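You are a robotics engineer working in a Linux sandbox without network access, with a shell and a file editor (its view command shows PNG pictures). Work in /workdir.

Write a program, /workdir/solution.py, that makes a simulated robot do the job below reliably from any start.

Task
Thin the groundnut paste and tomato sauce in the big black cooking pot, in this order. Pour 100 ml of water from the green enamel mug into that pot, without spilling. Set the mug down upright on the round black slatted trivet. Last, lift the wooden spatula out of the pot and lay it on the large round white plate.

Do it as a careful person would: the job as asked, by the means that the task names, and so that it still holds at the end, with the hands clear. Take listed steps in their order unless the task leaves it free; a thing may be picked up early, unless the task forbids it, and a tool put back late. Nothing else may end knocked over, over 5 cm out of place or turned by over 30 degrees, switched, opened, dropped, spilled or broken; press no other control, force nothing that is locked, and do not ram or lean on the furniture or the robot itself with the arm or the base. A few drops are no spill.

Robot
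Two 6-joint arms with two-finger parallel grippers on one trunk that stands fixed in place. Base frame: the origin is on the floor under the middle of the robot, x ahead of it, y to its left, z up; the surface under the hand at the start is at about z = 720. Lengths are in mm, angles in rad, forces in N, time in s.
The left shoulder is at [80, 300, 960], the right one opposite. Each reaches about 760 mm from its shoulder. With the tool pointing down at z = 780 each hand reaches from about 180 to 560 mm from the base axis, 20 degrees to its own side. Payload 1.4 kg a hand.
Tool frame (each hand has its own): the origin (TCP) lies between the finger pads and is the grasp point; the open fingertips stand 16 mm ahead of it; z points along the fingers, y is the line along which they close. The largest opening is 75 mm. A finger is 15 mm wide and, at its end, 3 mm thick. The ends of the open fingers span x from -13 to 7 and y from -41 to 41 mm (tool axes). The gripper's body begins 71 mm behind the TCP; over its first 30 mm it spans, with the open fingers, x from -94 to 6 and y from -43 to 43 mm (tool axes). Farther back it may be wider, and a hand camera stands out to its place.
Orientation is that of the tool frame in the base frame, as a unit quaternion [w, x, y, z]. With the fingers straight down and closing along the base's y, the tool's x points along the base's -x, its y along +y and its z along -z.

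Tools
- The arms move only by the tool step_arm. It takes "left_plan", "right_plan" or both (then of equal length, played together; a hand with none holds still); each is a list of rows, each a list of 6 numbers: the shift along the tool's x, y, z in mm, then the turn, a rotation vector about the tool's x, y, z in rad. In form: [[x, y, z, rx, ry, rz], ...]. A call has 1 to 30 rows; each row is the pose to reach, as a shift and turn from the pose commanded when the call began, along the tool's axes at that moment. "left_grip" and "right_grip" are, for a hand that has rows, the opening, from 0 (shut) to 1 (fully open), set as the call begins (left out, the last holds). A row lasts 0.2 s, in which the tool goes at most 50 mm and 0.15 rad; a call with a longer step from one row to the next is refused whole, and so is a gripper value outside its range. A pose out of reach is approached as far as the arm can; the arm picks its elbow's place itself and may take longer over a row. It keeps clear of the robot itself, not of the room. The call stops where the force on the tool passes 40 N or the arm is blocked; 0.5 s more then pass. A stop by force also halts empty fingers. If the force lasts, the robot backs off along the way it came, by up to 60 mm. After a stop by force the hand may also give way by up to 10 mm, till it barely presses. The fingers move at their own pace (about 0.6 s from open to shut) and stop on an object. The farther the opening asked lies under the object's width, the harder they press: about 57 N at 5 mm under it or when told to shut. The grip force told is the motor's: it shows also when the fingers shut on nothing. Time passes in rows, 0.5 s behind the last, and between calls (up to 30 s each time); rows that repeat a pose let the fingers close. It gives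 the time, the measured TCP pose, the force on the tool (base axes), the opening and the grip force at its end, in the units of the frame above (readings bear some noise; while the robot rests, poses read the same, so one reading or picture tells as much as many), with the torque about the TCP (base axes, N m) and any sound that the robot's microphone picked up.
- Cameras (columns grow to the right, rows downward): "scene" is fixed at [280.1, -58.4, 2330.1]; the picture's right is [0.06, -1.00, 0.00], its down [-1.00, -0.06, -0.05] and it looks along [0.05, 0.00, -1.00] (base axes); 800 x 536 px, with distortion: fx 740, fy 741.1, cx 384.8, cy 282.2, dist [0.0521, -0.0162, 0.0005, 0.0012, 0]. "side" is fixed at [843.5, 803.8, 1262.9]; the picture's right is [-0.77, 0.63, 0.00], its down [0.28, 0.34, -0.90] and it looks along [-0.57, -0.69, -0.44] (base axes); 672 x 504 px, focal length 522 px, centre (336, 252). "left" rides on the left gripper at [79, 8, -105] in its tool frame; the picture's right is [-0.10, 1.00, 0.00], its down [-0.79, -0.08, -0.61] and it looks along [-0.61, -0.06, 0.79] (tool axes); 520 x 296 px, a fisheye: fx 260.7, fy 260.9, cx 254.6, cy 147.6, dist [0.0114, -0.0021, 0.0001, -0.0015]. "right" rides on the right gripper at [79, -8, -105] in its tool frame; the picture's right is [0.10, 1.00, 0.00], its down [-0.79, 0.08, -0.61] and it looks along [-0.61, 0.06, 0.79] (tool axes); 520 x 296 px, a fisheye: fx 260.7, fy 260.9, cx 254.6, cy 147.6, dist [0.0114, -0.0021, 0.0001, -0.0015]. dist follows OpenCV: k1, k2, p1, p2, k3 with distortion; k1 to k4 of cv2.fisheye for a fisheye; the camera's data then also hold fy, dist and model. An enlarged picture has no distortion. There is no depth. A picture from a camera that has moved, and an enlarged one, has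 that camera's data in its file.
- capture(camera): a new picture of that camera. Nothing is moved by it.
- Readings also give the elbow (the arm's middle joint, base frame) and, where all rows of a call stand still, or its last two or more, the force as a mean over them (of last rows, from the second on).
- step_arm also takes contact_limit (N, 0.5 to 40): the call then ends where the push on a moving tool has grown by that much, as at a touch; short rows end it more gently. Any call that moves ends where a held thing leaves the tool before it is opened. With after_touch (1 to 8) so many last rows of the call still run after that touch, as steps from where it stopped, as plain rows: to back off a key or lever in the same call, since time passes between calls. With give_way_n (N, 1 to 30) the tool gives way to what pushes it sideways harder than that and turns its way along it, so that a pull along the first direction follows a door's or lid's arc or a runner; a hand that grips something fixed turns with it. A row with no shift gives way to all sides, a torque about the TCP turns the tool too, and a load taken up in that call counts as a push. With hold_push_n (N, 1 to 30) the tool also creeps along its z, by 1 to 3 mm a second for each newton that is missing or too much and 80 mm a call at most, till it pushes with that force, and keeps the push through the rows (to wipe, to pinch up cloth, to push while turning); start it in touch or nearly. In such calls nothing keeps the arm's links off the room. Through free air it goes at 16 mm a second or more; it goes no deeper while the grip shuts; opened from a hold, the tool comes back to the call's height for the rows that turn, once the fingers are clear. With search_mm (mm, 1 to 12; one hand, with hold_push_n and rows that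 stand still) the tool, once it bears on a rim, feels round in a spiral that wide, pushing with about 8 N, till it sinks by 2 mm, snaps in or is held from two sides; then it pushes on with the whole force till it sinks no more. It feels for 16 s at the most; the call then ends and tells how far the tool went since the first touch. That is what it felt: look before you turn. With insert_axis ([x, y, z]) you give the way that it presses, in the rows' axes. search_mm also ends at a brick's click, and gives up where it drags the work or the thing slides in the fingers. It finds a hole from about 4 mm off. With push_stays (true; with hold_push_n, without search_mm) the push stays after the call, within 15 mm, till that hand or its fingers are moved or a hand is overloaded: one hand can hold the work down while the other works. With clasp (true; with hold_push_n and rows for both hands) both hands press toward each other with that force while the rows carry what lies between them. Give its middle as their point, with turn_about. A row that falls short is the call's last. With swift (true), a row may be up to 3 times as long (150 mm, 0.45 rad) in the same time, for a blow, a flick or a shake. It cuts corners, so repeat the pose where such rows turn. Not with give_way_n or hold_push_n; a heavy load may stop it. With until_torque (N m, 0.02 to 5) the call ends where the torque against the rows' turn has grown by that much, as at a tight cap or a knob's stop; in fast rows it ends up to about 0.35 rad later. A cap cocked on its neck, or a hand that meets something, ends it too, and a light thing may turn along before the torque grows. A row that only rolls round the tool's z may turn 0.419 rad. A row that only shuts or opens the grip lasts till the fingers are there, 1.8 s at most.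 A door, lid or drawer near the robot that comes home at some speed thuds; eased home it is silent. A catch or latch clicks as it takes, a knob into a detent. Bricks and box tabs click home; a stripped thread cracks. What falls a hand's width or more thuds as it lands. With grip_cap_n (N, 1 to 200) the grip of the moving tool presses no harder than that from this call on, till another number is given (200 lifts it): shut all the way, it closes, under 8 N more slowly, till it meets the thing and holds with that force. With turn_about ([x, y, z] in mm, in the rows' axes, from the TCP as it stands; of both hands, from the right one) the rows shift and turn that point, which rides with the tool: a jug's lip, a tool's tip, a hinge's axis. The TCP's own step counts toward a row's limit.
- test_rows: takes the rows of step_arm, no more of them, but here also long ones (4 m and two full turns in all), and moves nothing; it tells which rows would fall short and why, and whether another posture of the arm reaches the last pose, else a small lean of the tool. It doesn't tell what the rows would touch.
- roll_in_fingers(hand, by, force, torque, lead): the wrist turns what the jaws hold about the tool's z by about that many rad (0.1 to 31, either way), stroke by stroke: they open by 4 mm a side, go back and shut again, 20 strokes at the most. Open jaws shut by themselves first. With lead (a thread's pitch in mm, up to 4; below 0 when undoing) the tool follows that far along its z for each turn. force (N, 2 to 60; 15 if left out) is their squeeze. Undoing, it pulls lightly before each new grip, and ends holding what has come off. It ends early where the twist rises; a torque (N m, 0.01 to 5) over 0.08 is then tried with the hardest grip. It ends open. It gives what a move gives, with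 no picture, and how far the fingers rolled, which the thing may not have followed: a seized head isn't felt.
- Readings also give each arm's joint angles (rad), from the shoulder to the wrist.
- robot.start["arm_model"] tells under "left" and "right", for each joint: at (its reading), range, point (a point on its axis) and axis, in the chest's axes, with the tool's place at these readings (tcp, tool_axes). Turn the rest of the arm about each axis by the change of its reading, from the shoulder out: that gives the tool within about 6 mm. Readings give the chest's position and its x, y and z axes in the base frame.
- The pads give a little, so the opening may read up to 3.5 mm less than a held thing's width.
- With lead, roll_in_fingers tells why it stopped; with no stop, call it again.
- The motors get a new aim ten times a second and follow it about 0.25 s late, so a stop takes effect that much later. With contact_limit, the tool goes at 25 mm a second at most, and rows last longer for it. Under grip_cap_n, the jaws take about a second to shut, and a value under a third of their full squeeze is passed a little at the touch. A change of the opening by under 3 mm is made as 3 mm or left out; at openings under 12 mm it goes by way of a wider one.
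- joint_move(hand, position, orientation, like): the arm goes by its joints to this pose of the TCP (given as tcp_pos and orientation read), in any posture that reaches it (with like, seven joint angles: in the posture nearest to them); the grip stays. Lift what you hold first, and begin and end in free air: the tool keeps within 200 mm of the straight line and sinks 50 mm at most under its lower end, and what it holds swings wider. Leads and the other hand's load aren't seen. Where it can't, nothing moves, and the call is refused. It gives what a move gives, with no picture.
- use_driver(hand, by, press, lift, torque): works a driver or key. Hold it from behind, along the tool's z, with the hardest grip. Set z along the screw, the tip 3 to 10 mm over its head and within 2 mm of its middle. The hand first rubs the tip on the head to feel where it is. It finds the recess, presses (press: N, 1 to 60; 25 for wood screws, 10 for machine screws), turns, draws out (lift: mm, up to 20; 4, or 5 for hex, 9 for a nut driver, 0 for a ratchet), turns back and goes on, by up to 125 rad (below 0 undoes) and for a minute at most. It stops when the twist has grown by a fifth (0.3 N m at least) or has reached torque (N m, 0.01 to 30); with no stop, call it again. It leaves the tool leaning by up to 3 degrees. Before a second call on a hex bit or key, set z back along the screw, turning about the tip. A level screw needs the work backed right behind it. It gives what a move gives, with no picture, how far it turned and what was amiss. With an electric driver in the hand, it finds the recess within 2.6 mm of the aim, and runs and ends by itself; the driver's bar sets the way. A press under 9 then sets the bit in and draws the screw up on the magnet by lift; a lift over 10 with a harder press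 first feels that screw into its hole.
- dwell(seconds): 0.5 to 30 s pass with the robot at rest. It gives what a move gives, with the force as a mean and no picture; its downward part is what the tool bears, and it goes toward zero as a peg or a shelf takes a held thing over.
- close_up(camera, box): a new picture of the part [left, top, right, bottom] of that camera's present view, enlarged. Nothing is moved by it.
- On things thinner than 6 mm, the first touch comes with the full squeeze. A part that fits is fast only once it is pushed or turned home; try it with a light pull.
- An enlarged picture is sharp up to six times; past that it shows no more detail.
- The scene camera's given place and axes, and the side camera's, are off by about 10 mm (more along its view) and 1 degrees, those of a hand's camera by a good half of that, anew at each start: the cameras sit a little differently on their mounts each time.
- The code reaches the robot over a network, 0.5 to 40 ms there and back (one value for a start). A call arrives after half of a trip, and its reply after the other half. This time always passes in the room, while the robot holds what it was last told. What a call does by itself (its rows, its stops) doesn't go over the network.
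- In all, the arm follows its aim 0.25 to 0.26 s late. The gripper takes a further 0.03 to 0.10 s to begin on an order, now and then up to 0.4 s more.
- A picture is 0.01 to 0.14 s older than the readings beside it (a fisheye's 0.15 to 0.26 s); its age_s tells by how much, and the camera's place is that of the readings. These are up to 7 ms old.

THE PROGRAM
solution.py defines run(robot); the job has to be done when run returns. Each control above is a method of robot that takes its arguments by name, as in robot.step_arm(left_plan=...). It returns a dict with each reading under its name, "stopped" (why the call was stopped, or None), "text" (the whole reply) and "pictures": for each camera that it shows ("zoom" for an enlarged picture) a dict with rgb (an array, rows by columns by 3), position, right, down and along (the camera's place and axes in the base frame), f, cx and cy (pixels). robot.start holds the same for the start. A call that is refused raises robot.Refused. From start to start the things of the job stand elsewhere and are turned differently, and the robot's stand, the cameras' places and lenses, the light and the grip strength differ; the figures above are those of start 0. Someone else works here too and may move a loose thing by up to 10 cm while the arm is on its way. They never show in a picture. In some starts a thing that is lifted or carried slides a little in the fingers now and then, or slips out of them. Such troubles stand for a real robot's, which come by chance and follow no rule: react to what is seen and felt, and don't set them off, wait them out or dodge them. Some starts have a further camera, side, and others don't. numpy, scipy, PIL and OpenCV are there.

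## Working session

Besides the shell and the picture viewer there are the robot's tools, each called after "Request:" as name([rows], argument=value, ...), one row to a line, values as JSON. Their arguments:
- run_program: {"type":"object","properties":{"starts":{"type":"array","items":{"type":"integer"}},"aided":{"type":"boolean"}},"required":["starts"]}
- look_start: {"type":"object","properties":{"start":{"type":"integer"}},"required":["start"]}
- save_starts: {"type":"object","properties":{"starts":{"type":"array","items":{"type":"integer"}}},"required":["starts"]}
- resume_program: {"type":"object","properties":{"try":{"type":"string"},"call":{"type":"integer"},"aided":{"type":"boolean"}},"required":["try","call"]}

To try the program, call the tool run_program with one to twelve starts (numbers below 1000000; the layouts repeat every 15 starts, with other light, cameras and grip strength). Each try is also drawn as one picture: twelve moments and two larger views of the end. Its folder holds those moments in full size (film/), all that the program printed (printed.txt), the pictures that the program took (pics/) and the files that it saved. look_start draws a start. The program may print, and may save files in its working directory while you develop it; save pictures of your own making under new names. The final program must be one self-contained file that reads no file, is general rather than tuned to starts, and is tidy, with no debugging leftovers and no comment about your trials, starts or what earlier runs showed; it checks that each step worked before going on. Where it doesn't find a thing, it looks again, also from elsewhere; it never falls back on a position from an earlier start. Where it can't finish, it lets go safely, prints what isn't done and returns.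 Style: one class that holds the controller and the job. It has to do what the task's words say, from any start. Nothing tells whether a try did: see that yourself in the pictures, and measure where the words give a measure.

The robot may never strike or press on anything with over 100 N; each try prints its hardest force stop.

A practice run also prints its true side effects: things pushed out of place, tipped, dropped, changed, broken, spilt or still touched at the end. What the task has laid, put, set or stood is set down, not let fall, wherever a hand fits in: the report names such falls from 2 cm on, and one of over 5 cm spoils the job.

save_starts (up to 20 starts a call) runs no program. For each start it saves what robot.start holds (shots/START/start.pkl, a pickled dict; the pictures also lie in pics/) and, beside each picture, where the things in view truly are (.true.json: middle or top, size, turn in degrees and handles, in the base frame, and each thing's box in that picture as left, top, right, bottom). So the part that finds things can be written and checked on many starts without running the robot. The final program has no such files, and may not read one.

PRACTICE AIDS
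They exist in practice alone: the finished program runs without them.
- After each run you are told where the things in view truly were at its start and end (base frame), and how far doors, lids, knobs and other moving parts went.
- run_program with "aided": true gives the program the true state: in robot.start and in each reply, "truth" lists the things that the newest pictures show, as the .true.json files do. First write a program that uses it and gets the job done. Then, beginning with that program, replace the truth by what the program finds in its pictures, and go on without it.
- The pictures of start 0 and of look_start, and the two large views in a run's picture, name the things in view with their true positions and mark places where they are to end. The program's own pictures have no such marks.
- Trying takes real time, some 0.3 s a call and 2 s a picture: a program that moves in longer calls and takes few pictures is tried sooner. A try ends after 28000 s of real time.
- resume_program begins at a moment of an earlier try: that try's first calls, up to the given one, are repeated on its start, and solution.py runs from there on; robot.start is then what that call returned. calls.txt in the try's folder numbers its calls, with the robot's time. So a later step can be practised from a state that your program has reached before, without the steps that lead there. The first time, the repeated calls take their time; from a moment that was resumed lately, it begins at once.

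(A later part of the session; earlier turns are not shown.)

```bash
cd /workdir/dev; sed -n 351,690p src/d_job.py
```

```text
                seen = self.see_mug_near(mug, 25)
                if seen is None or apart(seen, mug) > far:
                    raise RuntimeError('the mug is no longer where it was')
                mug = facing(seen, yaw)
                goal = mug @ PINCH @ shift(z=-back)
                if (abs(untwist(inv(self.tool('right')) @ goal)[:3]) < near).all() or attempt == 2:
                    break
                self.steer('right', goal, 8)
        self.grip('right', 19)
        self.grip('right', 0, 4)
        self.grip('right', 0)
        if not 2.5 < self.readings['right_opening'] < 14:
            raise RuntimeError('the fingers missed the wall of the mug')
        self.holding['right'], self.hold['right'] = 'mug', PINCH
        self.places['mug'], self.handle = mug, wrap(self.handle - yaw)
        self.move('right', [shift(z=25) @ laden(self.command['right'])], 8)

    def held_mug(self):
        return self.tool('right') @ inv(self.hold['right'])

    def check_pinch(self):
        """See how the mug sits in the fingers now."""
        mug = self.held_mug()
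        seen = self.see_mug_near(mug, 14)
        if seen is not None:
            mug = offset_by(mug, np.r_[(seen - mug)[:3, 3], np.cross(mug[:3, 2], seen[:3, 2])])
            self.hold['right'] = inv(mug) @ self.tool('right')

    # ------------------------------------------------------------ pouring

    def plan_pour(self, tilts):
        """Where to hold the lip and which side to pour from, so that the stream and the drips stay in the pot."""
        pot, options = shift(*self.places['pot'][:3, 3]), []
        spatula = placed(self.places['spatula'], SPATULA_BALLS)
        for swing, ahead, aside in itertools.product((85, 100, 115, 130), (0, 15, 30), range(-60, 61, 20)):
            lip = pot @ turn(Z, bearing('right', pot) + swing) @ shift(ahead, aside)
            wet = apply(lip, np.outer((-80, 0, 25, 50), X))
            inside = POT_BORE - norm(wet - pot[:3, 3], axis=1).max()
            off_spatula = norm(wet[1:, None, :2] - spatula[:, :2], axis=-1) - spatula[:, 3]
            splash = np.maximum(25 - off_spatula, 0) * np.clip((spatula[:, 2] - TABLE_Z - 30) / 60, 0.2, 1)
            cost = 2 * max(0, 55 - inside) + splash.max() + 0.05 * abs(swing - 100)
            for spout in (80, 92, 105, 120, 135):
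                near_handle = max(0, 45 - abs(wrap(self.handle - spout)))
                options.append((cost + 0.1 * abs(spout - 105) + 1.5 * near_handle,
                                [pouring(lip, spout, tilt) @ self.hold['right'] for tilt in tilts], lip, spout))
        return self.choose('right', options, enough=22)[1:]

    def watch_pot(self, tilts):
        """Set the left hand's camera beside the pot and plan the pour; give the plan and the pot as it sees it."""
        for attempt in range(4):
            lip, spout = self.plan_pour(tilts)
            options = []
            for aside, far in itertools.product((45, 35, 55), (360, 320)):
                eye = lip @ shift(-25) @ turn(Z, -aside) @ shift(far, 0, 165)
                goal = fingers_down(heading(lip[:, 0]) - aside - 135, 60) @ turn(Z, 30)
                goal[:3, 3] = eye[:3, 3] - goal[:3, :3] @ self.mount['left'][:3, 3]
                options.append((abs(aside - 45) + (360 - far) / 5, [goal]))
            (goal,), = self.choose('left', options)
            away = untwist(inv(self.command['left']) @ goal)
            if norm(away[:3]) > 50 or norm(away[3:]) > 0.2:
                self.travel('left', goal)
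                self.grip('left', 0)
            before = shift(*self.places['pot'][:3, 3])
            pot = self.find(self.look('left'), 'pot', before, 130)
            if pot is None:
                self.park('left')
                view = self.look('scene')
                self.spot(view, 'pot')
                self.spot(view, 'spatula')
                continue
            moved = shift(*(pot - before)[:2, 3])
            self.places['pot'], self.places['spatula'] = moved @ before, moved @ self.places['spatula']
            if apart(pot, before) < 20:
                return moved @ lip, spout, pot
        raise RuntimeError('cannot get a steady view of the pot')

    def see_tipped_mug(self, pot, guess, reach):
        """The pot and the held mug, the latter with the left camera's error taken out by the pot's level rim."""
        for attempt in range(2):
            view = self.look('left')
            share, pot = fit(view, 'pot', pot, (5, 3, 2), (10, 10, 10, 2, 2, 0.1))
            if share < 0.5:
                raise RuntimeError('the pot is no longer where it was')
            to_true = shift(*self.places['pot'][:3, 3]) @ inv(facing(pot, 0))
            near = inv(to_true) @ guess
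            close = self.enlarge(view, around(near[:3, 3], 38 + reach))
            seen = self.find(close, 'mug', near, reach, level=False, poses=leaning(near, 4) + leaning(near, 9)[1:])
            if seen is not None:
                return pot, to_true @ seen
            reach += 20
        raise RuntimeError('cannot see the mug over the pot')

    def carry_to(self, entry):
        """Carry the mug high enough to pass over the pot's rim and the spatula."""
        mug, hold = self.held_mug(), self.hold['right']
        options = [(0, [mug @ hold, entry @ hold])] if apart(mug, entry) < 60 else []
        for z, inward, swing in itertools.product((960, 990, 1020), (0, 40, 80), (0, -8, 8)):
            raised = polar('right', bearing('right', mug) + swing, distance('right', mug) - inward, z)
            options.append((1 + (z - 960) / 6 + inward / 8 + abs(swing), [pose @ hold for pose in (mug, raised, entry)]))
        self.move('right', [laden(pose) for pose in self.choose('right', options)[0][1:]], 18)

    def pour(self):
        """Tip the mug over the pot till it holds what is to stay in it."""
        self.full = self.full or self.water
        clinging = np.clip(self.water - volume_held(self.last_tilt), 0, 12) if self.last_tilt else 0
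        first, last = min(30, tilt_holding(self.water) - 15), tilt_holding(self.full - POUR_ML - clinging)
        self.check_pinch()
        lip, spout, pot = self.watch_pot(np.linspace(first, last + 3, 4))
        self.carry_to(shift(z=12) @ pouring(lip, spout, first))

        def tip(start, end, nudge, step):
            turned = pouring(lip, spout, end) @ inv(pouring(lip, spout, start))
            self.move('right', [shift(*nudge) @ turned @ self.command['right']], step)

        error, reach, tilt, settled = np.eye(4), 45, first, False
        try:
            for _ in range(25):
                guess = self.held_mug()
                pot, mug = self.see_tipped_mug(pot, guess @ error, reach)
                error, reach, tilt = inv(guess) @ mug, 14, angle_between(mug[:3, 2], Z)
                lowest = facing(mug, heading(mug[:, 2])) @ shift(MUG_RIM)
                nudge = (pouring(lip, 0, tilt) @ shift(MUG_RIM) - lowest)[:3, 3]
                if settled:
                    self.last_tilt, self.water = tilt, volume_held(tilt) + clinging
                    return
                if tilt > last - 0.4:
                    self.wait('right', 4)
                    settled = True
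                elif norm(nudge) > 14 and tilt < first + 8:
                    tip(tilt, tilt, nudge, 10)
                else:
                    by = np.clip(0.75 * (last - tilt), 0.7, 14)
                    tip(tilt, tilt + by, nudge * (0.7 if by > 6 else 0), 4)
            raise RuntimeError('the mug does not tip far enough')
        finally:
            for start, end in ((tilt, (tilt + first) / 2), ((tilt + first) / 2, first)):
                tip(start, end, 8 * Z, 14)
                self.wait('right', 1.5)

    # ------------------------------------------------------------ setting the mug down

    def sight_trivet(self):
        """Carry the mug to where its hand's camera shows the trivet, and find the trivet there."""
        self.spot(self.look('scene'), 'trivet')
        trivet, hold, start, options = self.places['trivet'], self.hold['right'], self.tool('right'), []
        way, far = bearing('right', trivet), max(distance('right', trivet) - 125, 270)
        for swing, z in itertools.product((17, 10), (900, 935)):
            lookout = polar('right', way + swing, far, z) @ turn(Z, 20 - swing) @ hold
            lookout = offset_by(lookout, np.r_[0, 0, 0, np.radians(24) * spin(way + 110)])
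            cost = 17 - swing + (z - 900) / 5
            if bearing('right', start) - way < 25:
                options.append((cost, [start, lookout]))
                continue
            for part, radius, high in itertools.product((0.3, 0.55), (500, 440, 380), (965, 995, 1025)):
                between = polar('right', bearing('right', start) * (1 - part) + (way + swing) * part, radius, high)
                above = polar('right', way + swing, far, high)
                options.append((cost + (high - 965) / 6, [start, between @ hold, above @ hold, lookout]))
        self.move('right', [laden(pose) for pose in self.choose('right', options)[0][1:]], 22)
        trivet = self.find(self.look('right'), 'trivet', shift(*trivet[:3, 3]), 120)
        if trivet is None:
            raise RuntimeError('cannot see the trivet')
        self.places['trivet'] = trivet

    def set_mug_down(self):
        self.sight_trivet()
        self.check_pinch()
        trivet, hold, options = self.places['trivet'], self.hold['right'], []
        way = bearing('right', trivet)
        upright = about_shoulder('right', way - bearing('right', self.places['mug'])) @ self.places['mug']
        upright[:3, 3] = *trivet[:2, 3], max(trivet[2, 3], TABLE_Z + TRIVET_HEIGHT) + MUG_HEIGHT
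        for swing, short in itertools.product((0, -15, 15, -30), (12, 0)):
            spot = facing(upright, way) @ shift(-short) @ turn(Z, swing)
            options.append((abs(swing) + 12 - short, [shift(z=22) @ spot @ hold, spot @ hold], spot))
        (above, _), spot = self.choose('right', options, enough=15)
        self.move('right', [laden(shift(z=25) @ spot @ shift(-25) @ hold)], 18)
        self.steer('right', above)
        self.check_unmoved('right', 'trivet')
        self.put_down('right')

    def is_short(self):
        return self.full is None or self.full - self.water < POUR_ML - SHORT_ML

    def pour_and_stand(self):
        """Pour and set the mug down; then check the pour by the water that is left, and the mug's place."""
        self.take_mug()
        if self.is_short():
            self.pour()
            print(f'By the tilt, {self.full - self.water:.1f} of {self.full:.1f} ml are poured.')
        self.done = 1
        self.set_mug_down()
        self.inspect_mug()
        print(f'By the level, {self.full - self.water:.1f} ml are poured.')
        if self.is_short():
            self.done = 0
            raise RuntimeError('too little water is poured')
        lean = angle_between(self.places['mug'][:3, 2], Z)
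        self.survey('trivet', 'mug')
        if lean > 12 or apart(self.places['mug'], self.places['trivet']) > 36:
            raise RuntimeError('the mug does not stand upright in the middle of the trivet')
        self.done = 2

    # ------------------------------------------------------------ the spatula

    def see_spatula(self, guess, reach):
        """The spatula as the left hand's camera shows it, or None."""
        poses = [guess @ turn(Z, yaw) @ turn(Y, slope) for yaw in range(-6, 7, 2) for slope in (-3, 0, 3)]
        return self.find(self.look('left'), 'spatula', guess, reach, level=False, poses=poses)

    def take_spatula(self):
        """Grip the handle near the spatula's middle and lift it."""
        spatula, options = self.places['spatula'], []
        for pitch, roll, along in itertools.product((0, 8, 16, 24), range(-24, 25, 6), (-5, 10)):
            hold = shift(along, 0, 3) @ turn(X, roll) @ fingers_down(0, pitch)
            cost = abs(pitch - 8) / 2 + 2 * abs(roll) + (along > 0)
            options.append((cost, [spatula @ hold @ shift(z=-52), spatula @ hold], hold))
        _, hold = self.choose('left', options, ignore='spatula', enough=20)
        options = [(abs(roll), [spatula @ turn(X, roll) @ hold @ shift(z=-130)]) for roll in range(-30, 31, 5)]
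        (lookout,), = self.choose('left', options)
        self.grip('left', 75)
        self.travel('left', lookout)
        for back, reach in ((50, 55), (0, 20)):
            spatula = self.see_spatula(spatula, reach)
            if spatula is None:
                raise RuntimeError('the spatula is no longer where it was')
            if not back:
                self.grip('left', 56)
            self.steer('left', spatula @ hold @ shift(z=-back - 2))
        for attempt in range(3):
            seen = self.see_spatula(spatula, 12)
            if seen is None or (abs(untwist(inv(self.tool('left')) @ seen @ hold)[:3]) < (10, 3, 3.5)).all():
                break
            spatula = seen
            self.steer('left', spatula @ hold, 8)
        self.grip('left', 0, 6)
        self.grip('left', 0)
        if not 14 < self.readings['left_opening'] < 40:
            raise RuntimeError('the fingers missed the spatula')
        self.holding['left'], self.hold['left'] = 'spatula', inv(spatula) @ self.tool('left')
        self.places['spatula'] = spatula
        self.move('left', [shift(z=45) @ self.command['left']], 10)

    def sight_plate(self):
        """Carry the spatula to above the plate and find the plate there; give the heading to lay it at."""
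        hold, plate, options = self.hold['left'], shift(*self.places['plate'][:3, 3]), []
        spatula = self.tool('left') @ inv(hold)
        yaw, slope = heading(spatula[:, 0]), -np.degrees(np.arcsin(spatula[2, 0]))
        ways = np.arange(-60, 101, 10)
        clutter = clutter_beside(self.overview, plate, ways) + clutter_beside(self.overview, plate, ways + 180)
        for (way, risk), z, steep, inward in itertools.product(zip(ways, clutter), (885, 910), (0, 0.35), (0, 40, 80)):
            out = polar('left', bearing('left', spatula), distance('left', spatula) - inward, z + 4.5 * steep * slope)
            out = shift(*out[:3, 3]) @ turn(Z, yaw + 0.3 * wrap(way - yaw)) @ turn(Y, steep * slope)
            laid = plate @ turn(Z, way)
            route = [pose @ hold for pose in (spatula, out, shift(z=z - plate[2, 3]) @ laid, shift(z=60) @ laid)]
            cost = 100 * risk + abs(wrap(way - yaw)) / 5 + (z - 885) / 5 + inward / 20 + 5 * steep
            options.append((cost, route, way))
        route, way = self.choose('left', options, enough=22)
        self.move('left', route[1:3], 20)
        plate = self.find(self.look('left'), 'plate', plate, 120)
        if plate is None:
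            self.spot(self.look('scene'), 'plate')
            raise RuntimeError('cannot see the plate')
        self.places['plate'] = plate
        return way

    def spatula_is_laid(self):
        self.survey('pot', 'plate', 'spatula')
        spatula = self.places['spatula']
        return apart(spatula, self.places['plate']) < 45 and angle_between(spatula[:3, 2], Z) < 15

    def lay_spatula(self):
        if not self.holding['left']:
            if self.spatula_is_laid():
                self.done = 3
                return
            self.take_spatula()
        way = self.sight_plate()
        self.steer('left', facing(self.places['plate'], way) @ shift(z=33) @ self.hold['left'], 16)
        self.check_unmoved('left', 'plate')
        self.put_down('left')
        if not self.spatula_is_laid():
            raise RuntimeError('the spatula does not lie across the middle of the plate')
        self.done = 3

    # ------------------------------------------------------------ the whole job

    def get_ready(self):
        for hand in SHOULDER:
            if hand not in self.mount:
                self.grip(hand, 75)
                self.calibrate(hand)

    def back_off(self):
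        """After trouble, draw each hand that holds nothing out from among the things."""
        for hand in SHOULDER:
            self.wait(hand, 0.6)
            if self.has_hold(hand) and self.holding[hand]:
                continue
            self.holding[hand] = None
            if self.tool(hand)[2, 3] < 890:
                self.release(hand)

    def let_go(self):
        """Return what is held to where it was taken from, or else put it down where it is; park the hands."""
        self.back_off()
        for hand, thing in self.holding.items():
            if thing:
                here, above = self.tool(hand), shift(z=30) @ self.places[thing] @ self.hold[hand]
                options = [(z, [here, *(shift(z=max(0, z - pose[2, 3])) @ pose for pose in (here, above)), above])
                           for z in range(880, 1001, 20)]
                with contextlib.suppress(RuntimeError):
                    route, = self.choose(hand, options, enough=15)
                    self.move(hand, [laden(pose) if thing == 'mug' else pose for pose in route[1:]], 16)
                self.put_down(hand, 260)
            self.park(hand)

    def persist(self, step, tries=6):
        """Try a step till it works; tell whether it did."""
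        for attempt in range(tries):
            try:
                if attempt:
                    self.back_off()
                step()
                return True
            except (RuntimeError, self.robot.Refused) as trouble:
                print(f'Trouble: {trouble}.')
        return False

    def run(self):
        if all(self.persist(step) for step in (self.get_ready, self.pour_and_stand, self.lay_spatula)):
            print('The job is done.')
        else:
            self.persist(self.let_go, 2)
            print('Not done: ' + '; '.join(STEPS[self.done:]) + '.')


def run(robot):
    Cook(robot).run()
```

Request:
run_program(starts=[3,5,6,7,9,11], aided=true)

```text
start 3: the program ran to its end; ended at 217 s after 147 calls; force stops 0; side effects: none; picture: runs/009_start3/film.png
truly, at the start (base frame, mm): enamel mug middle [405.0, -264.0, 760.0], turned -180.0 degrees; black cooking pot middle [430.0, 16.0, 780.0], turned 180.0 degrees; trivet top [460.0, -508.0, 738.0], turned 109.0 degrees; wooden spatula middle [370.0, -57.0, 816.0], turned 64.0 degrees; dinner plate middle [336.0, 423.0, 732.0], turned 89.0 degrees; front left ring knob middle [567.0, -255.0, 767.0], turned to 0.0 degrees (shut 0.0, open 160.0); back left ring knob middle [567.0, -365.0, 767.0], turned to 0.0 degrees (shut 0.0, open 160.0); groundnut bowl middle [575.0, 306.0, 754.0], turned 180.0 degrees; kitchen scale tare button middle [539.0, 446.0, 739.0], slid to -0.0 (shut 0.0, open 2.0); milk jug middle [565.0, 141.0, 770.0], turned -80.0 degrees; trivet middle [460.0, -508.0, 729.0], turned 109.0 degrees; plastic jug middle [620.0, -423.0, 937.0], turned -4.0 degrees; back right ring knob middle [567.0, -500.0, 767.0], turned to 0.0 degrees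 (shut 0.0, open 160.0); large burner cap middle [708.0, -299.0, 830.0], turned -180.0 degrees; groundnut paste middle [483.0, -24.0, 743.0]; kitchen scale middle [625.0, 501.0, 729.0], turned -90.0 degrees
truly, at the end (base frame, mm): enamel mug middle [435.0, -488.0, 778.0], turned 147.0 degrees; black cooking pot middle [430.0, 16.0, 780.0], turned 180.0 degrees; trivet top [460.0, -508.0, 738.0], turned 109.0 degrees; wooden spatula middle [340.0, 423.0, 748.0], turned 64.0 degrees; dinner plate middle [336.0, 423.0, 732.0], turned 89.0 degrees; trivet middle [460.0, -508.0, 729.0], turned 109.0 degrees; kitchen scale tare button middle [539.0, 446.0, 739.0], slid to -0.0 (shut 0.0, open 2.0)
truly, parts that move: front left ring knob turns from 0 (shut) to 160 (open) degrees: 0 at the start, 0 to 0 on the way, 0 at the end; back left ring knob turns from 0 (shut) to 160 (open) degrees: 0 at the start, 0 to 0 on the way, 0 at the end; kitchen scale tare button slides from 0 (shut) to 2 (open) mm: -0 at the start, -0 to -0 on the way, -0 at the end; back right ring knob turns from 0 (shut) to 160 (open) degrees: 0 at the start, 0 to 0 on the way, 0 at the end; front right ring knob turns from 0 (shut) to 160 (open) degrees: 0 at the start, 0 to 0 on the way, 0 at the end
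Trouble: the mug is no longer where it was.
By the tilt, 98.6 of 168.3 ml are poured.
Trouble: the trivet is no longer where it was.
By the level, 96.0 ml are poured.
The job is done.

start 5: the program ran to its end; ended at 164 s after 105 calls; force stops 0; side effects: none; picture: runs/009_start5/film.png
truly, at the start (base frame, mm): enamel mug middle [344.0, -189.0, 760.0], turned 56.0 degrees; black cooking pot middle [430.0, 136.0, 780.0], turned 180.0 degrees; trivet top [462.0, -429.0, 738.0], turned -52.0 degrees; wooden spatula middle [370.0, 63.0, 816.0], turned 64.0 degrees; dinner plate middle [360.0, 436.0, 732.0], turned 180.0 degrees; back left ring knob middle [567.0, -315.0, 767.0], turned to 0.0 degrees (shut 0.0, open 160.0); milk jug middle [565.0, 261.0, 770.0], turned -80.0 degrees; trivet middle [462.0, -429.0, 729.0], turned -52.0 degrees; front left ring knob middle [567.0, -205.0, 767.0], turned to 0.0 degrees (shut 0.0, open 160.0); plastic jug middle [620.0, -373.0, 937.0], turned -4.0 degrees; back right ring knob middle [567.0, -450.0, 767.0], turned to 0.0 degrees (shut 0.0, open 160.0); groundnut bowl middle [575.0, 426.0, 754.0], turned 180.0 degrees; groundnut paste middle [483.0, 96.0, 743.0]; large burner cap middle [708.0, -249.0, 830.0], turned -180.0 degrees; salt dish middle [685.0, 256.0, 743.0], turned 180.0 degrees; front right ring knob middle [567.0, -560.0, 767.0], turned to 0.0 degrees (shut 0.0, open 160.0)
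truly, at the end (base frame, mm): enamel mug middle [482.0, -420.0, 778.0], turned 3.0 degrees; black cooking pot middle [430.0, 136.0, 780.0], turned 180.0 degrees; trivet top [462.0, -429.0, 738.0], turned -52.0 degrees; wooden spatula middle [359.0, 437.0, 748.0], turned 51.0 degrees; dinner plate middle [360.0, 436.0, 732.0], turned -180.0 degrees; trivet middle [462.0, -429.0, 729.0], turned -52.0 degrees; front right ring knob middle [567.0, -560.0, 767.0], turned to 0.0 degrees (shut 0.0, open 160.0); kitchen scale tare button middle [539.0, 566.0, 739.0], slid to -0.0 (shut 0.0, open 2.0); back right ring knob middle [567.0, -450.0, 767.0], turned to 0.0 degrees (shut 0.0, open 160.0)
truly, parts that move: back left ring knob turns from 0 (shut) to 160 (open) degrees: 0 at the start, 0 to 0 on the way, 0 at the end; front left ring knob turns from 0 (shut) to 160 (open) degrees: 0 at the start, 0 to 0 on the way, 0 at the end; back right ring knob turns from 0 (shut) to 160 (open) degrees: 0 at the start, 0 to 0 on the way, 0 at the end; front right ring knob turns from 0 (shut) to 160 (open) degrees: 0 at the start, 0 to 0 on the way, 0 at the end; kitchen scale tare button slides from 0 (shut) to 2 (open) mm: -0 at the start, -0 to -0 on the way, -0 at the end
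By the tilt, 100.5 of 155.0 ml are poured.
By the level, 96.0 ml are poured.
The job is done.

start 6: the program ran to its end; ended at 152 s after 101 calls; force stops 0; side effects: none; picture: runs/009_start6/film.png
truly, at the start (base frame, mm): enamel mug middle [545.0, -276.0, 760.0], turned 157.0 degrees; black cooking pot middle [530.0, 18.0, 780.0], turned 180.0 degrees; trivet top [439.0, -518.0, 738.0], turned -45.0 degrees; wooden spatula middle [470.0, -55.0, 816.0], turned 64.0 degrees; dinner plate middle [415.0, 375.0, 732.0], turned 5.0 degrees; trivet middle [439.0, -518.0, 729.0], turned -45.0 degrees; front left ring knob middle [667.0, -255.0, 767.0], turned to 0.0 degrees (shut 0.0, open 160.0); back left ring knob middle [667.0, -365.0, 767.0], turned to 0.0 degrees (shut 0.0, open 160.0); groundnut bowl middle [675.0, 308.0, 754.0], turned 180.0 degrees; kitchen scale tare button middle [639.0, 448.0, 739.0], slid to -0.0 (shut 0.0, open 2.0); milk jug middle [665.0, 143.0, 770.0], turned -80.0 degrees; plastic jug middle [720.0, -423.0, 937.0], turned -4.0 degrees; back right ring knob middle [667.0, -500.0, 767.0], turned to 0.0 degrees (shut 0.0, open 160.0); groundnut paste middle [583.0, -22.0, 743.0]; large burner cap middle [808.0, -299.0, 830.0], turned -180.0 degrees; kitchen scale middle [725.0, 503.0, 729.0], turned -90.0 degrees
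truly, at the end (base frame, mm): enamel mug middle [448.0, -498.0, 778.0], turned 118.0 degrees; black cooking pot middle [530.0, 18.0, 780.0], turned 180.0 degrees; trivet top [439.0, -518.0, 738.0], turned -45.0 degrees; wooden spatula middle [471.0, -54.0, 815.0], turned 64.0 degrees; dinner plate middle [415.0, 375.0, 732.0], turned 5.0 degrees; groundnut paste middle [583.0, -22.0, 743.0]; milk jug middle [665.0, 143.0, 770.0], turned -80.0 degrees; front left ring knob middle [667.0, -255.0, 767.0], turned to 0.0 degrees (shut 0.0, open 160.0); trivet middle [439.0, -518.0, 729.0], turned -45.0 degrees; salt dish middle [785.0, 138.0, 743.0], turned 180.0 degrees; groundnut bowl middle [675.0, 308.0, 754.0], turned 180.0 degrees; back left ring knob middle [667.0, -365.0, 767.0], turned to 0.0 degrees (shut 0.0, open 160.0); large burner cap middle [808.0, -299.0, 830.0], turned -180.0 degrees; teaspoon middle [895.0, 68.0, 727.0], turned -110.0 degrees
truly, parts that move: front left ring knob turns from 0 (shut) to 160 (open) degrees: 0 at the start, 0 to 0 on the way, 0 at the end; back left ring knob turns from 0 (shut) to 160 (open) degrees: 0 at the start, 0 to 0 on the way, 0 at the end; kitchen scale tare button slides from 0 (shut) to 2 (open) mm: -0 at the start, -0 to -0 on the way, -0 at the end; back right ring knob turns from 0 (shut) to 160 (open) degrees: 0 at the start, 0 to 0 on the way, 0 at the end; front right ring knob turns from 0 (shut) to 160 (open) degrees: 0 at the start, 0 to 0 on the way, 0 at the end
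By the tilt, 98.5 of 155.9 ml are poured.
By the level, 95.1 ml are poured.
Trouble: the left hand fell short of its aim.
Trouble: the left hand fell short of its aim.
Trouble: the left hand fell short of its aim.
Trouble: the left hand fell short of its aim.
Trouble: the left hand fell short of its aim.
Trouble: the left hand fell short of its aim.
Trouble: the left hand fell short of its aim.
Trouble: the left hand fell short of its aim.
Not done: lay the spatula on the plate.

start 7: the program ran to its end; ended at 248 s after 147 calls; force stops 0; side effects: none; picture: runs/009_start7/film.png
truly, at the start (base frame, mm): enamel mug middle [623.0, -237.0, 760.0], turned -88.0 degrees; black cooking pot middle [530.0, 38.0, 780.0], turned 180.0 degrees; trivet top [512.0, -491.0, 738.0], turned 99.0 degrees; wooden spatula middle [470.0, -35.0, 816.0], turned 64.0 degrees; dinner plate middle [434.0, 353.0, 732.0], turned 173.0 degrees; trivet middle [512.0, -491.0, 729.0], turned 99.0 degrees; front left ring knob middle [667.0, -255.0, 767.0], turned to 0.0 degrees (shut 0.0, open 160.0); back left ring knob middle [667.0, -365.0, 767.0], turned to 0.0 degrees (shut 0.0, open 160.0); groundnut bowl middle [675.0, 328.0, 754.0], turned 180.0 degrees; milk jug middle [665.0, 163.0, 770.0], turned -80.0 degrees; kitchen scale tare button middle [639.0, 468.0, 739.0], slid to -0.0 (shut 0.0, open 2.0); plastic jug middle [720.0, -423.0, 937.0], turned -4.0 degrees; back right ring knob middle [667.0, -500.0, 767.0], turned to 0.0 degrees (shut 0.0, open 160.0); groundnut paste middle [583.0, -2.0, 743.0]; large burner cap middle [808.0, -299.0, 830.0], turned -180.0 degrees; kitchen scale middle [725.0, 523.0, 729.0], turned -90.0 degrees
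truly, at the end (base frame, mm): enamel mug middle [508.0, -515.0, 778.0], turned -66.0 degrees; black cooking pot middle [530.0, 38.0, 780.0], turned -180.0 degrees; trivet top [512.0, -491.0, 738.0], turned 99.0 degrees; wooden spatula middle [438.0, 359.0, 748.0], turned 73.0 degrees; dinner plate middle [434.0, 353.0, 732.0], turned 173.0 degrees; milk jug middle [665.0, 163.0, 770.0], turned -80.0 degrees; groundnut paste middle [583.0, -2.0, 743.0]; trivet middle [512.0, -491.0, 729.0], turned 99.0 degrees; groundnut bowl middle [675.0, 328.0, 754.0], turned 180.0 degrees
truly, parts that move: front left ring knob turns from 0 (shut) to 160 (open) degrees: 0 at the start, 0 to 0.1 on the way, 0.1 at the end; back left ring knob turns from 0 (shut) to 160 (open) degrees: 0 at the start, 0 to 0 on the way, 0 at the end; kitchen scale tare button slides from 0 (shut) to 2 (open) mm: -0 at the start, -0 to -0 on the way, -0 at the end; back right ring knob turns from 0 (shut) to 160 (open) degrees: 0 at the start, 0 to 0 on the way, 0 at the end; front right ring knob turns from 0 (shut) to 160 (open) degrees: 0 at the start, 0 to 0 on the way, 0 at the end; left table drawer slides from 0 (shut) to 320 (open) mm: 0 at the start, 0 to 0 on the way, 0 at the end
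Trouble: stopped in row 8 (right hand): the arm was blocked (hand on something outside); the commanded pose is now the measured one.
By the tilt, 99.8 of 173.0 ml are poured.
By the level, 98.9 ml are poured.
The job is done.

start 9: the program ran to its end; ended at 197 s after 138 calls; force stops 0; side effects: spilled 74 ml or g; mug green was dropped, not set down; something was spilt; picture: runs/009_start9/film.png
truly, at the start (base frame, mm): enamel mug middle [455.0, -144.0, 760.0], turned -180.0 degrees; black cooking pot middle [480.0, 136.0, 780.0], turned 180.0 degrees; trivet top [516.0, -340.0, 738.0], turned -142.0 degrees; wooden spatula middle [420.0, 63.0, 816.0], turned 64.0 degrees; dinner plate middle [380.0, 538.0, 732.0], turned -4.0 degrees; trivet middle [516.0, -340.0, 729.0], turned -142.0 degrees; milk jug middle [615.0, 260.0, 770.0], turned -80.0 degrees; back left ring knob middle [617.0, -265.0, 767.0], turned to 0.0 degrees (shut 0.0, open 160.0); back right ring knob middle [617.0, -400.0, 767.0], turned to 0.0 degrees (shut 0.0, open 160.0); groundnut paste middle [533.0, 96.0, 743.0]; plastic jug middle [670.0, -323.0, 937.0], turned -4.0 degrees; front left ring knob middle [617.0, -155.0, 767.0], turned to 0.0 degrees (shut 0.0, open 160.0); groundnut bowl middle [625.0, 426.0, 754.0], turned 180.0 degrees; front right ring knob middle [617.0, -510.0, 767.0], turned to 0.0 degrees (shut 0.0, open 160.0); kitchen scale tare button middle [589.0, 566.0, 739.0], slid to -0.0 (shut 0.0, open 2.0); salt dish middle [735.0, 256.0, 743.0], turned 180.0 degrees
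truly, at the end (base frame, mm): enamel mug middle [447.0, -232.0, 767.0], turned -123.0 degrees; black cooking pot middle [480.0, 136.0, 780.0], turned 180.0 degrees; trivet top [516.0, -340.0, 738.0], turned -142.0 degrees; wooden spatula middle [420.0, 63.0, 816.0], turned 64.0 degrees; dinner plate middle [380.0, 538.0, 732.0], turned -4.0 degrees
truly, parts that move: back left ring knob turns from 0 (shut) to 160 (open) degrees: 0 at the start, 0 to 0 on the way, 0 at the end; back right ring knob turns from 0 (shut) to 160 (open) degrees: 0 at the start, 0 to 0 on the way, 0 at the end; front left ring knob turns from 0 (shut) to 160 (open) degrees: 0 at the start, 0 to 0 on the way, 0 at the end; front right ring knob turns from 0 (shut) to 160 (open) degrees: 0 at the start, 0 to 0 on the way, 0 at the end; kitchen scale tare button slides from 0 (shut) to 2 (open) mm: -0 at the start, -0 to -0 on the way, -0 at the end
Trouble: stopped in row 9 (right hand): the held thing left the tool; the commanded pose is now the measured one.
By the tilt, 101.3 of 155.0 ml are poured.
Trouble: cannot see the trivet.
Trouble: cannot see the trivet.
Trouble: cannot see the trivet.
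Trouble: cannot see the trivet.
Trouble: cannot see the trivet.
Not done: set the mug on the trivet; lay the spatula on the plate.

start 11: the program ran to its end; ended at 169 s after 111 calls; force stops 0; side effects: none; picture: runs/009_start11/film.png
truly, at the start (base frame, mm): enamel mug middle [472.0, -85.0, 760.0], turned 168.0 degrees; black cooking pot middle [480.0, 204.0, 780.0], turned 180.0 degrees; trivet top [409.0, -335.0, 738.0], turned -30.0 degrees; wooden spatula middle [420.0, 131.0, 816.0], turned 64.0 degrees; dinner plate middle [410.0, 504.0, 732.0], turned 180.0 degrees; trivet middle [409.0, -335.0, 729.0], turned -30.0 degrees; groundnut paste middle [533.0, 164.0, 743.0]; milk jug middle [615.0, 329.0, 770.0], turned -80.0 degrees; back left ring knob middle [617.0, -265.0, 767.0], turned to 0.0 degrees (shut 0.0, open 160.0); back right ring knob middle [617.0, -400.0, 767.0], turned to 0.0 degrees (shut 0.0, open 160.0); plastic jug middle [670.0, -323.0, 937.0], turned -4.0 degrees; front left ring knob middle [617.0, -155.0, 767.0], turned to 0.0 degrees (shut 0.0, open 160.0); front right ring knob middle [617.0, -510.0, 767.0], turned to 0.0 degrees (shut 0.0, open 160.0); groundnut bowl middle [625.0, 494.0, 754.0], turned 180.0 degrees; salt dish middle [735.0, 324.0, 743.0], turned 180.0 degrees; large burner cap middle [758.0, -199.0, 830.0], turned -180.0 degrees
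truly, at the end (base frame, mm): enamel mug middle [409.0, -323.0, 778.0], turned 147.0 degrees; black cooking pot middle [480.0, 204.0, 780.0], turned 180.0 degrees; trivet top [409.0, -335.0, 738.0], turned -30.0 degrees; wooden spatula middle [420.0, 508.0, 748.0], turned 51.0 degrees; dinner plate middle [410.0, 504.0, 732.0], turned -180.0 degrees; trivet middle [409.0, -335.0, 729.0], turned -30.0 degrees
truly, parts that move: back left ring knob turns from 0 (shut) to 160 (open) degrees: 0 at the start, 0 to 0 on the way, 0 at the end; back right ring knob turns from 0 (shut) to 160 (open) degrees: 0 at the start, 0 to 0 on the way, 0 at the end; front left ring knob turns from 0 (shut) to 160 (open) degrees: 0 at the start, 0 to 0 on the way, 0 at the end; front right ring knob turns from 0 (shut) to 160 (open) degrees: 0 at the start, 0 to 0 on the way, 0 at the end; kitchen scale tare button slides from 0 (shut) to 2 (open) mm: -0 at the start, -0 to -0 on the way, -0 at the end
Trouble: the right hand fell short of its aim.
By the level, 102.7 ml are poured.
The job is done.
```

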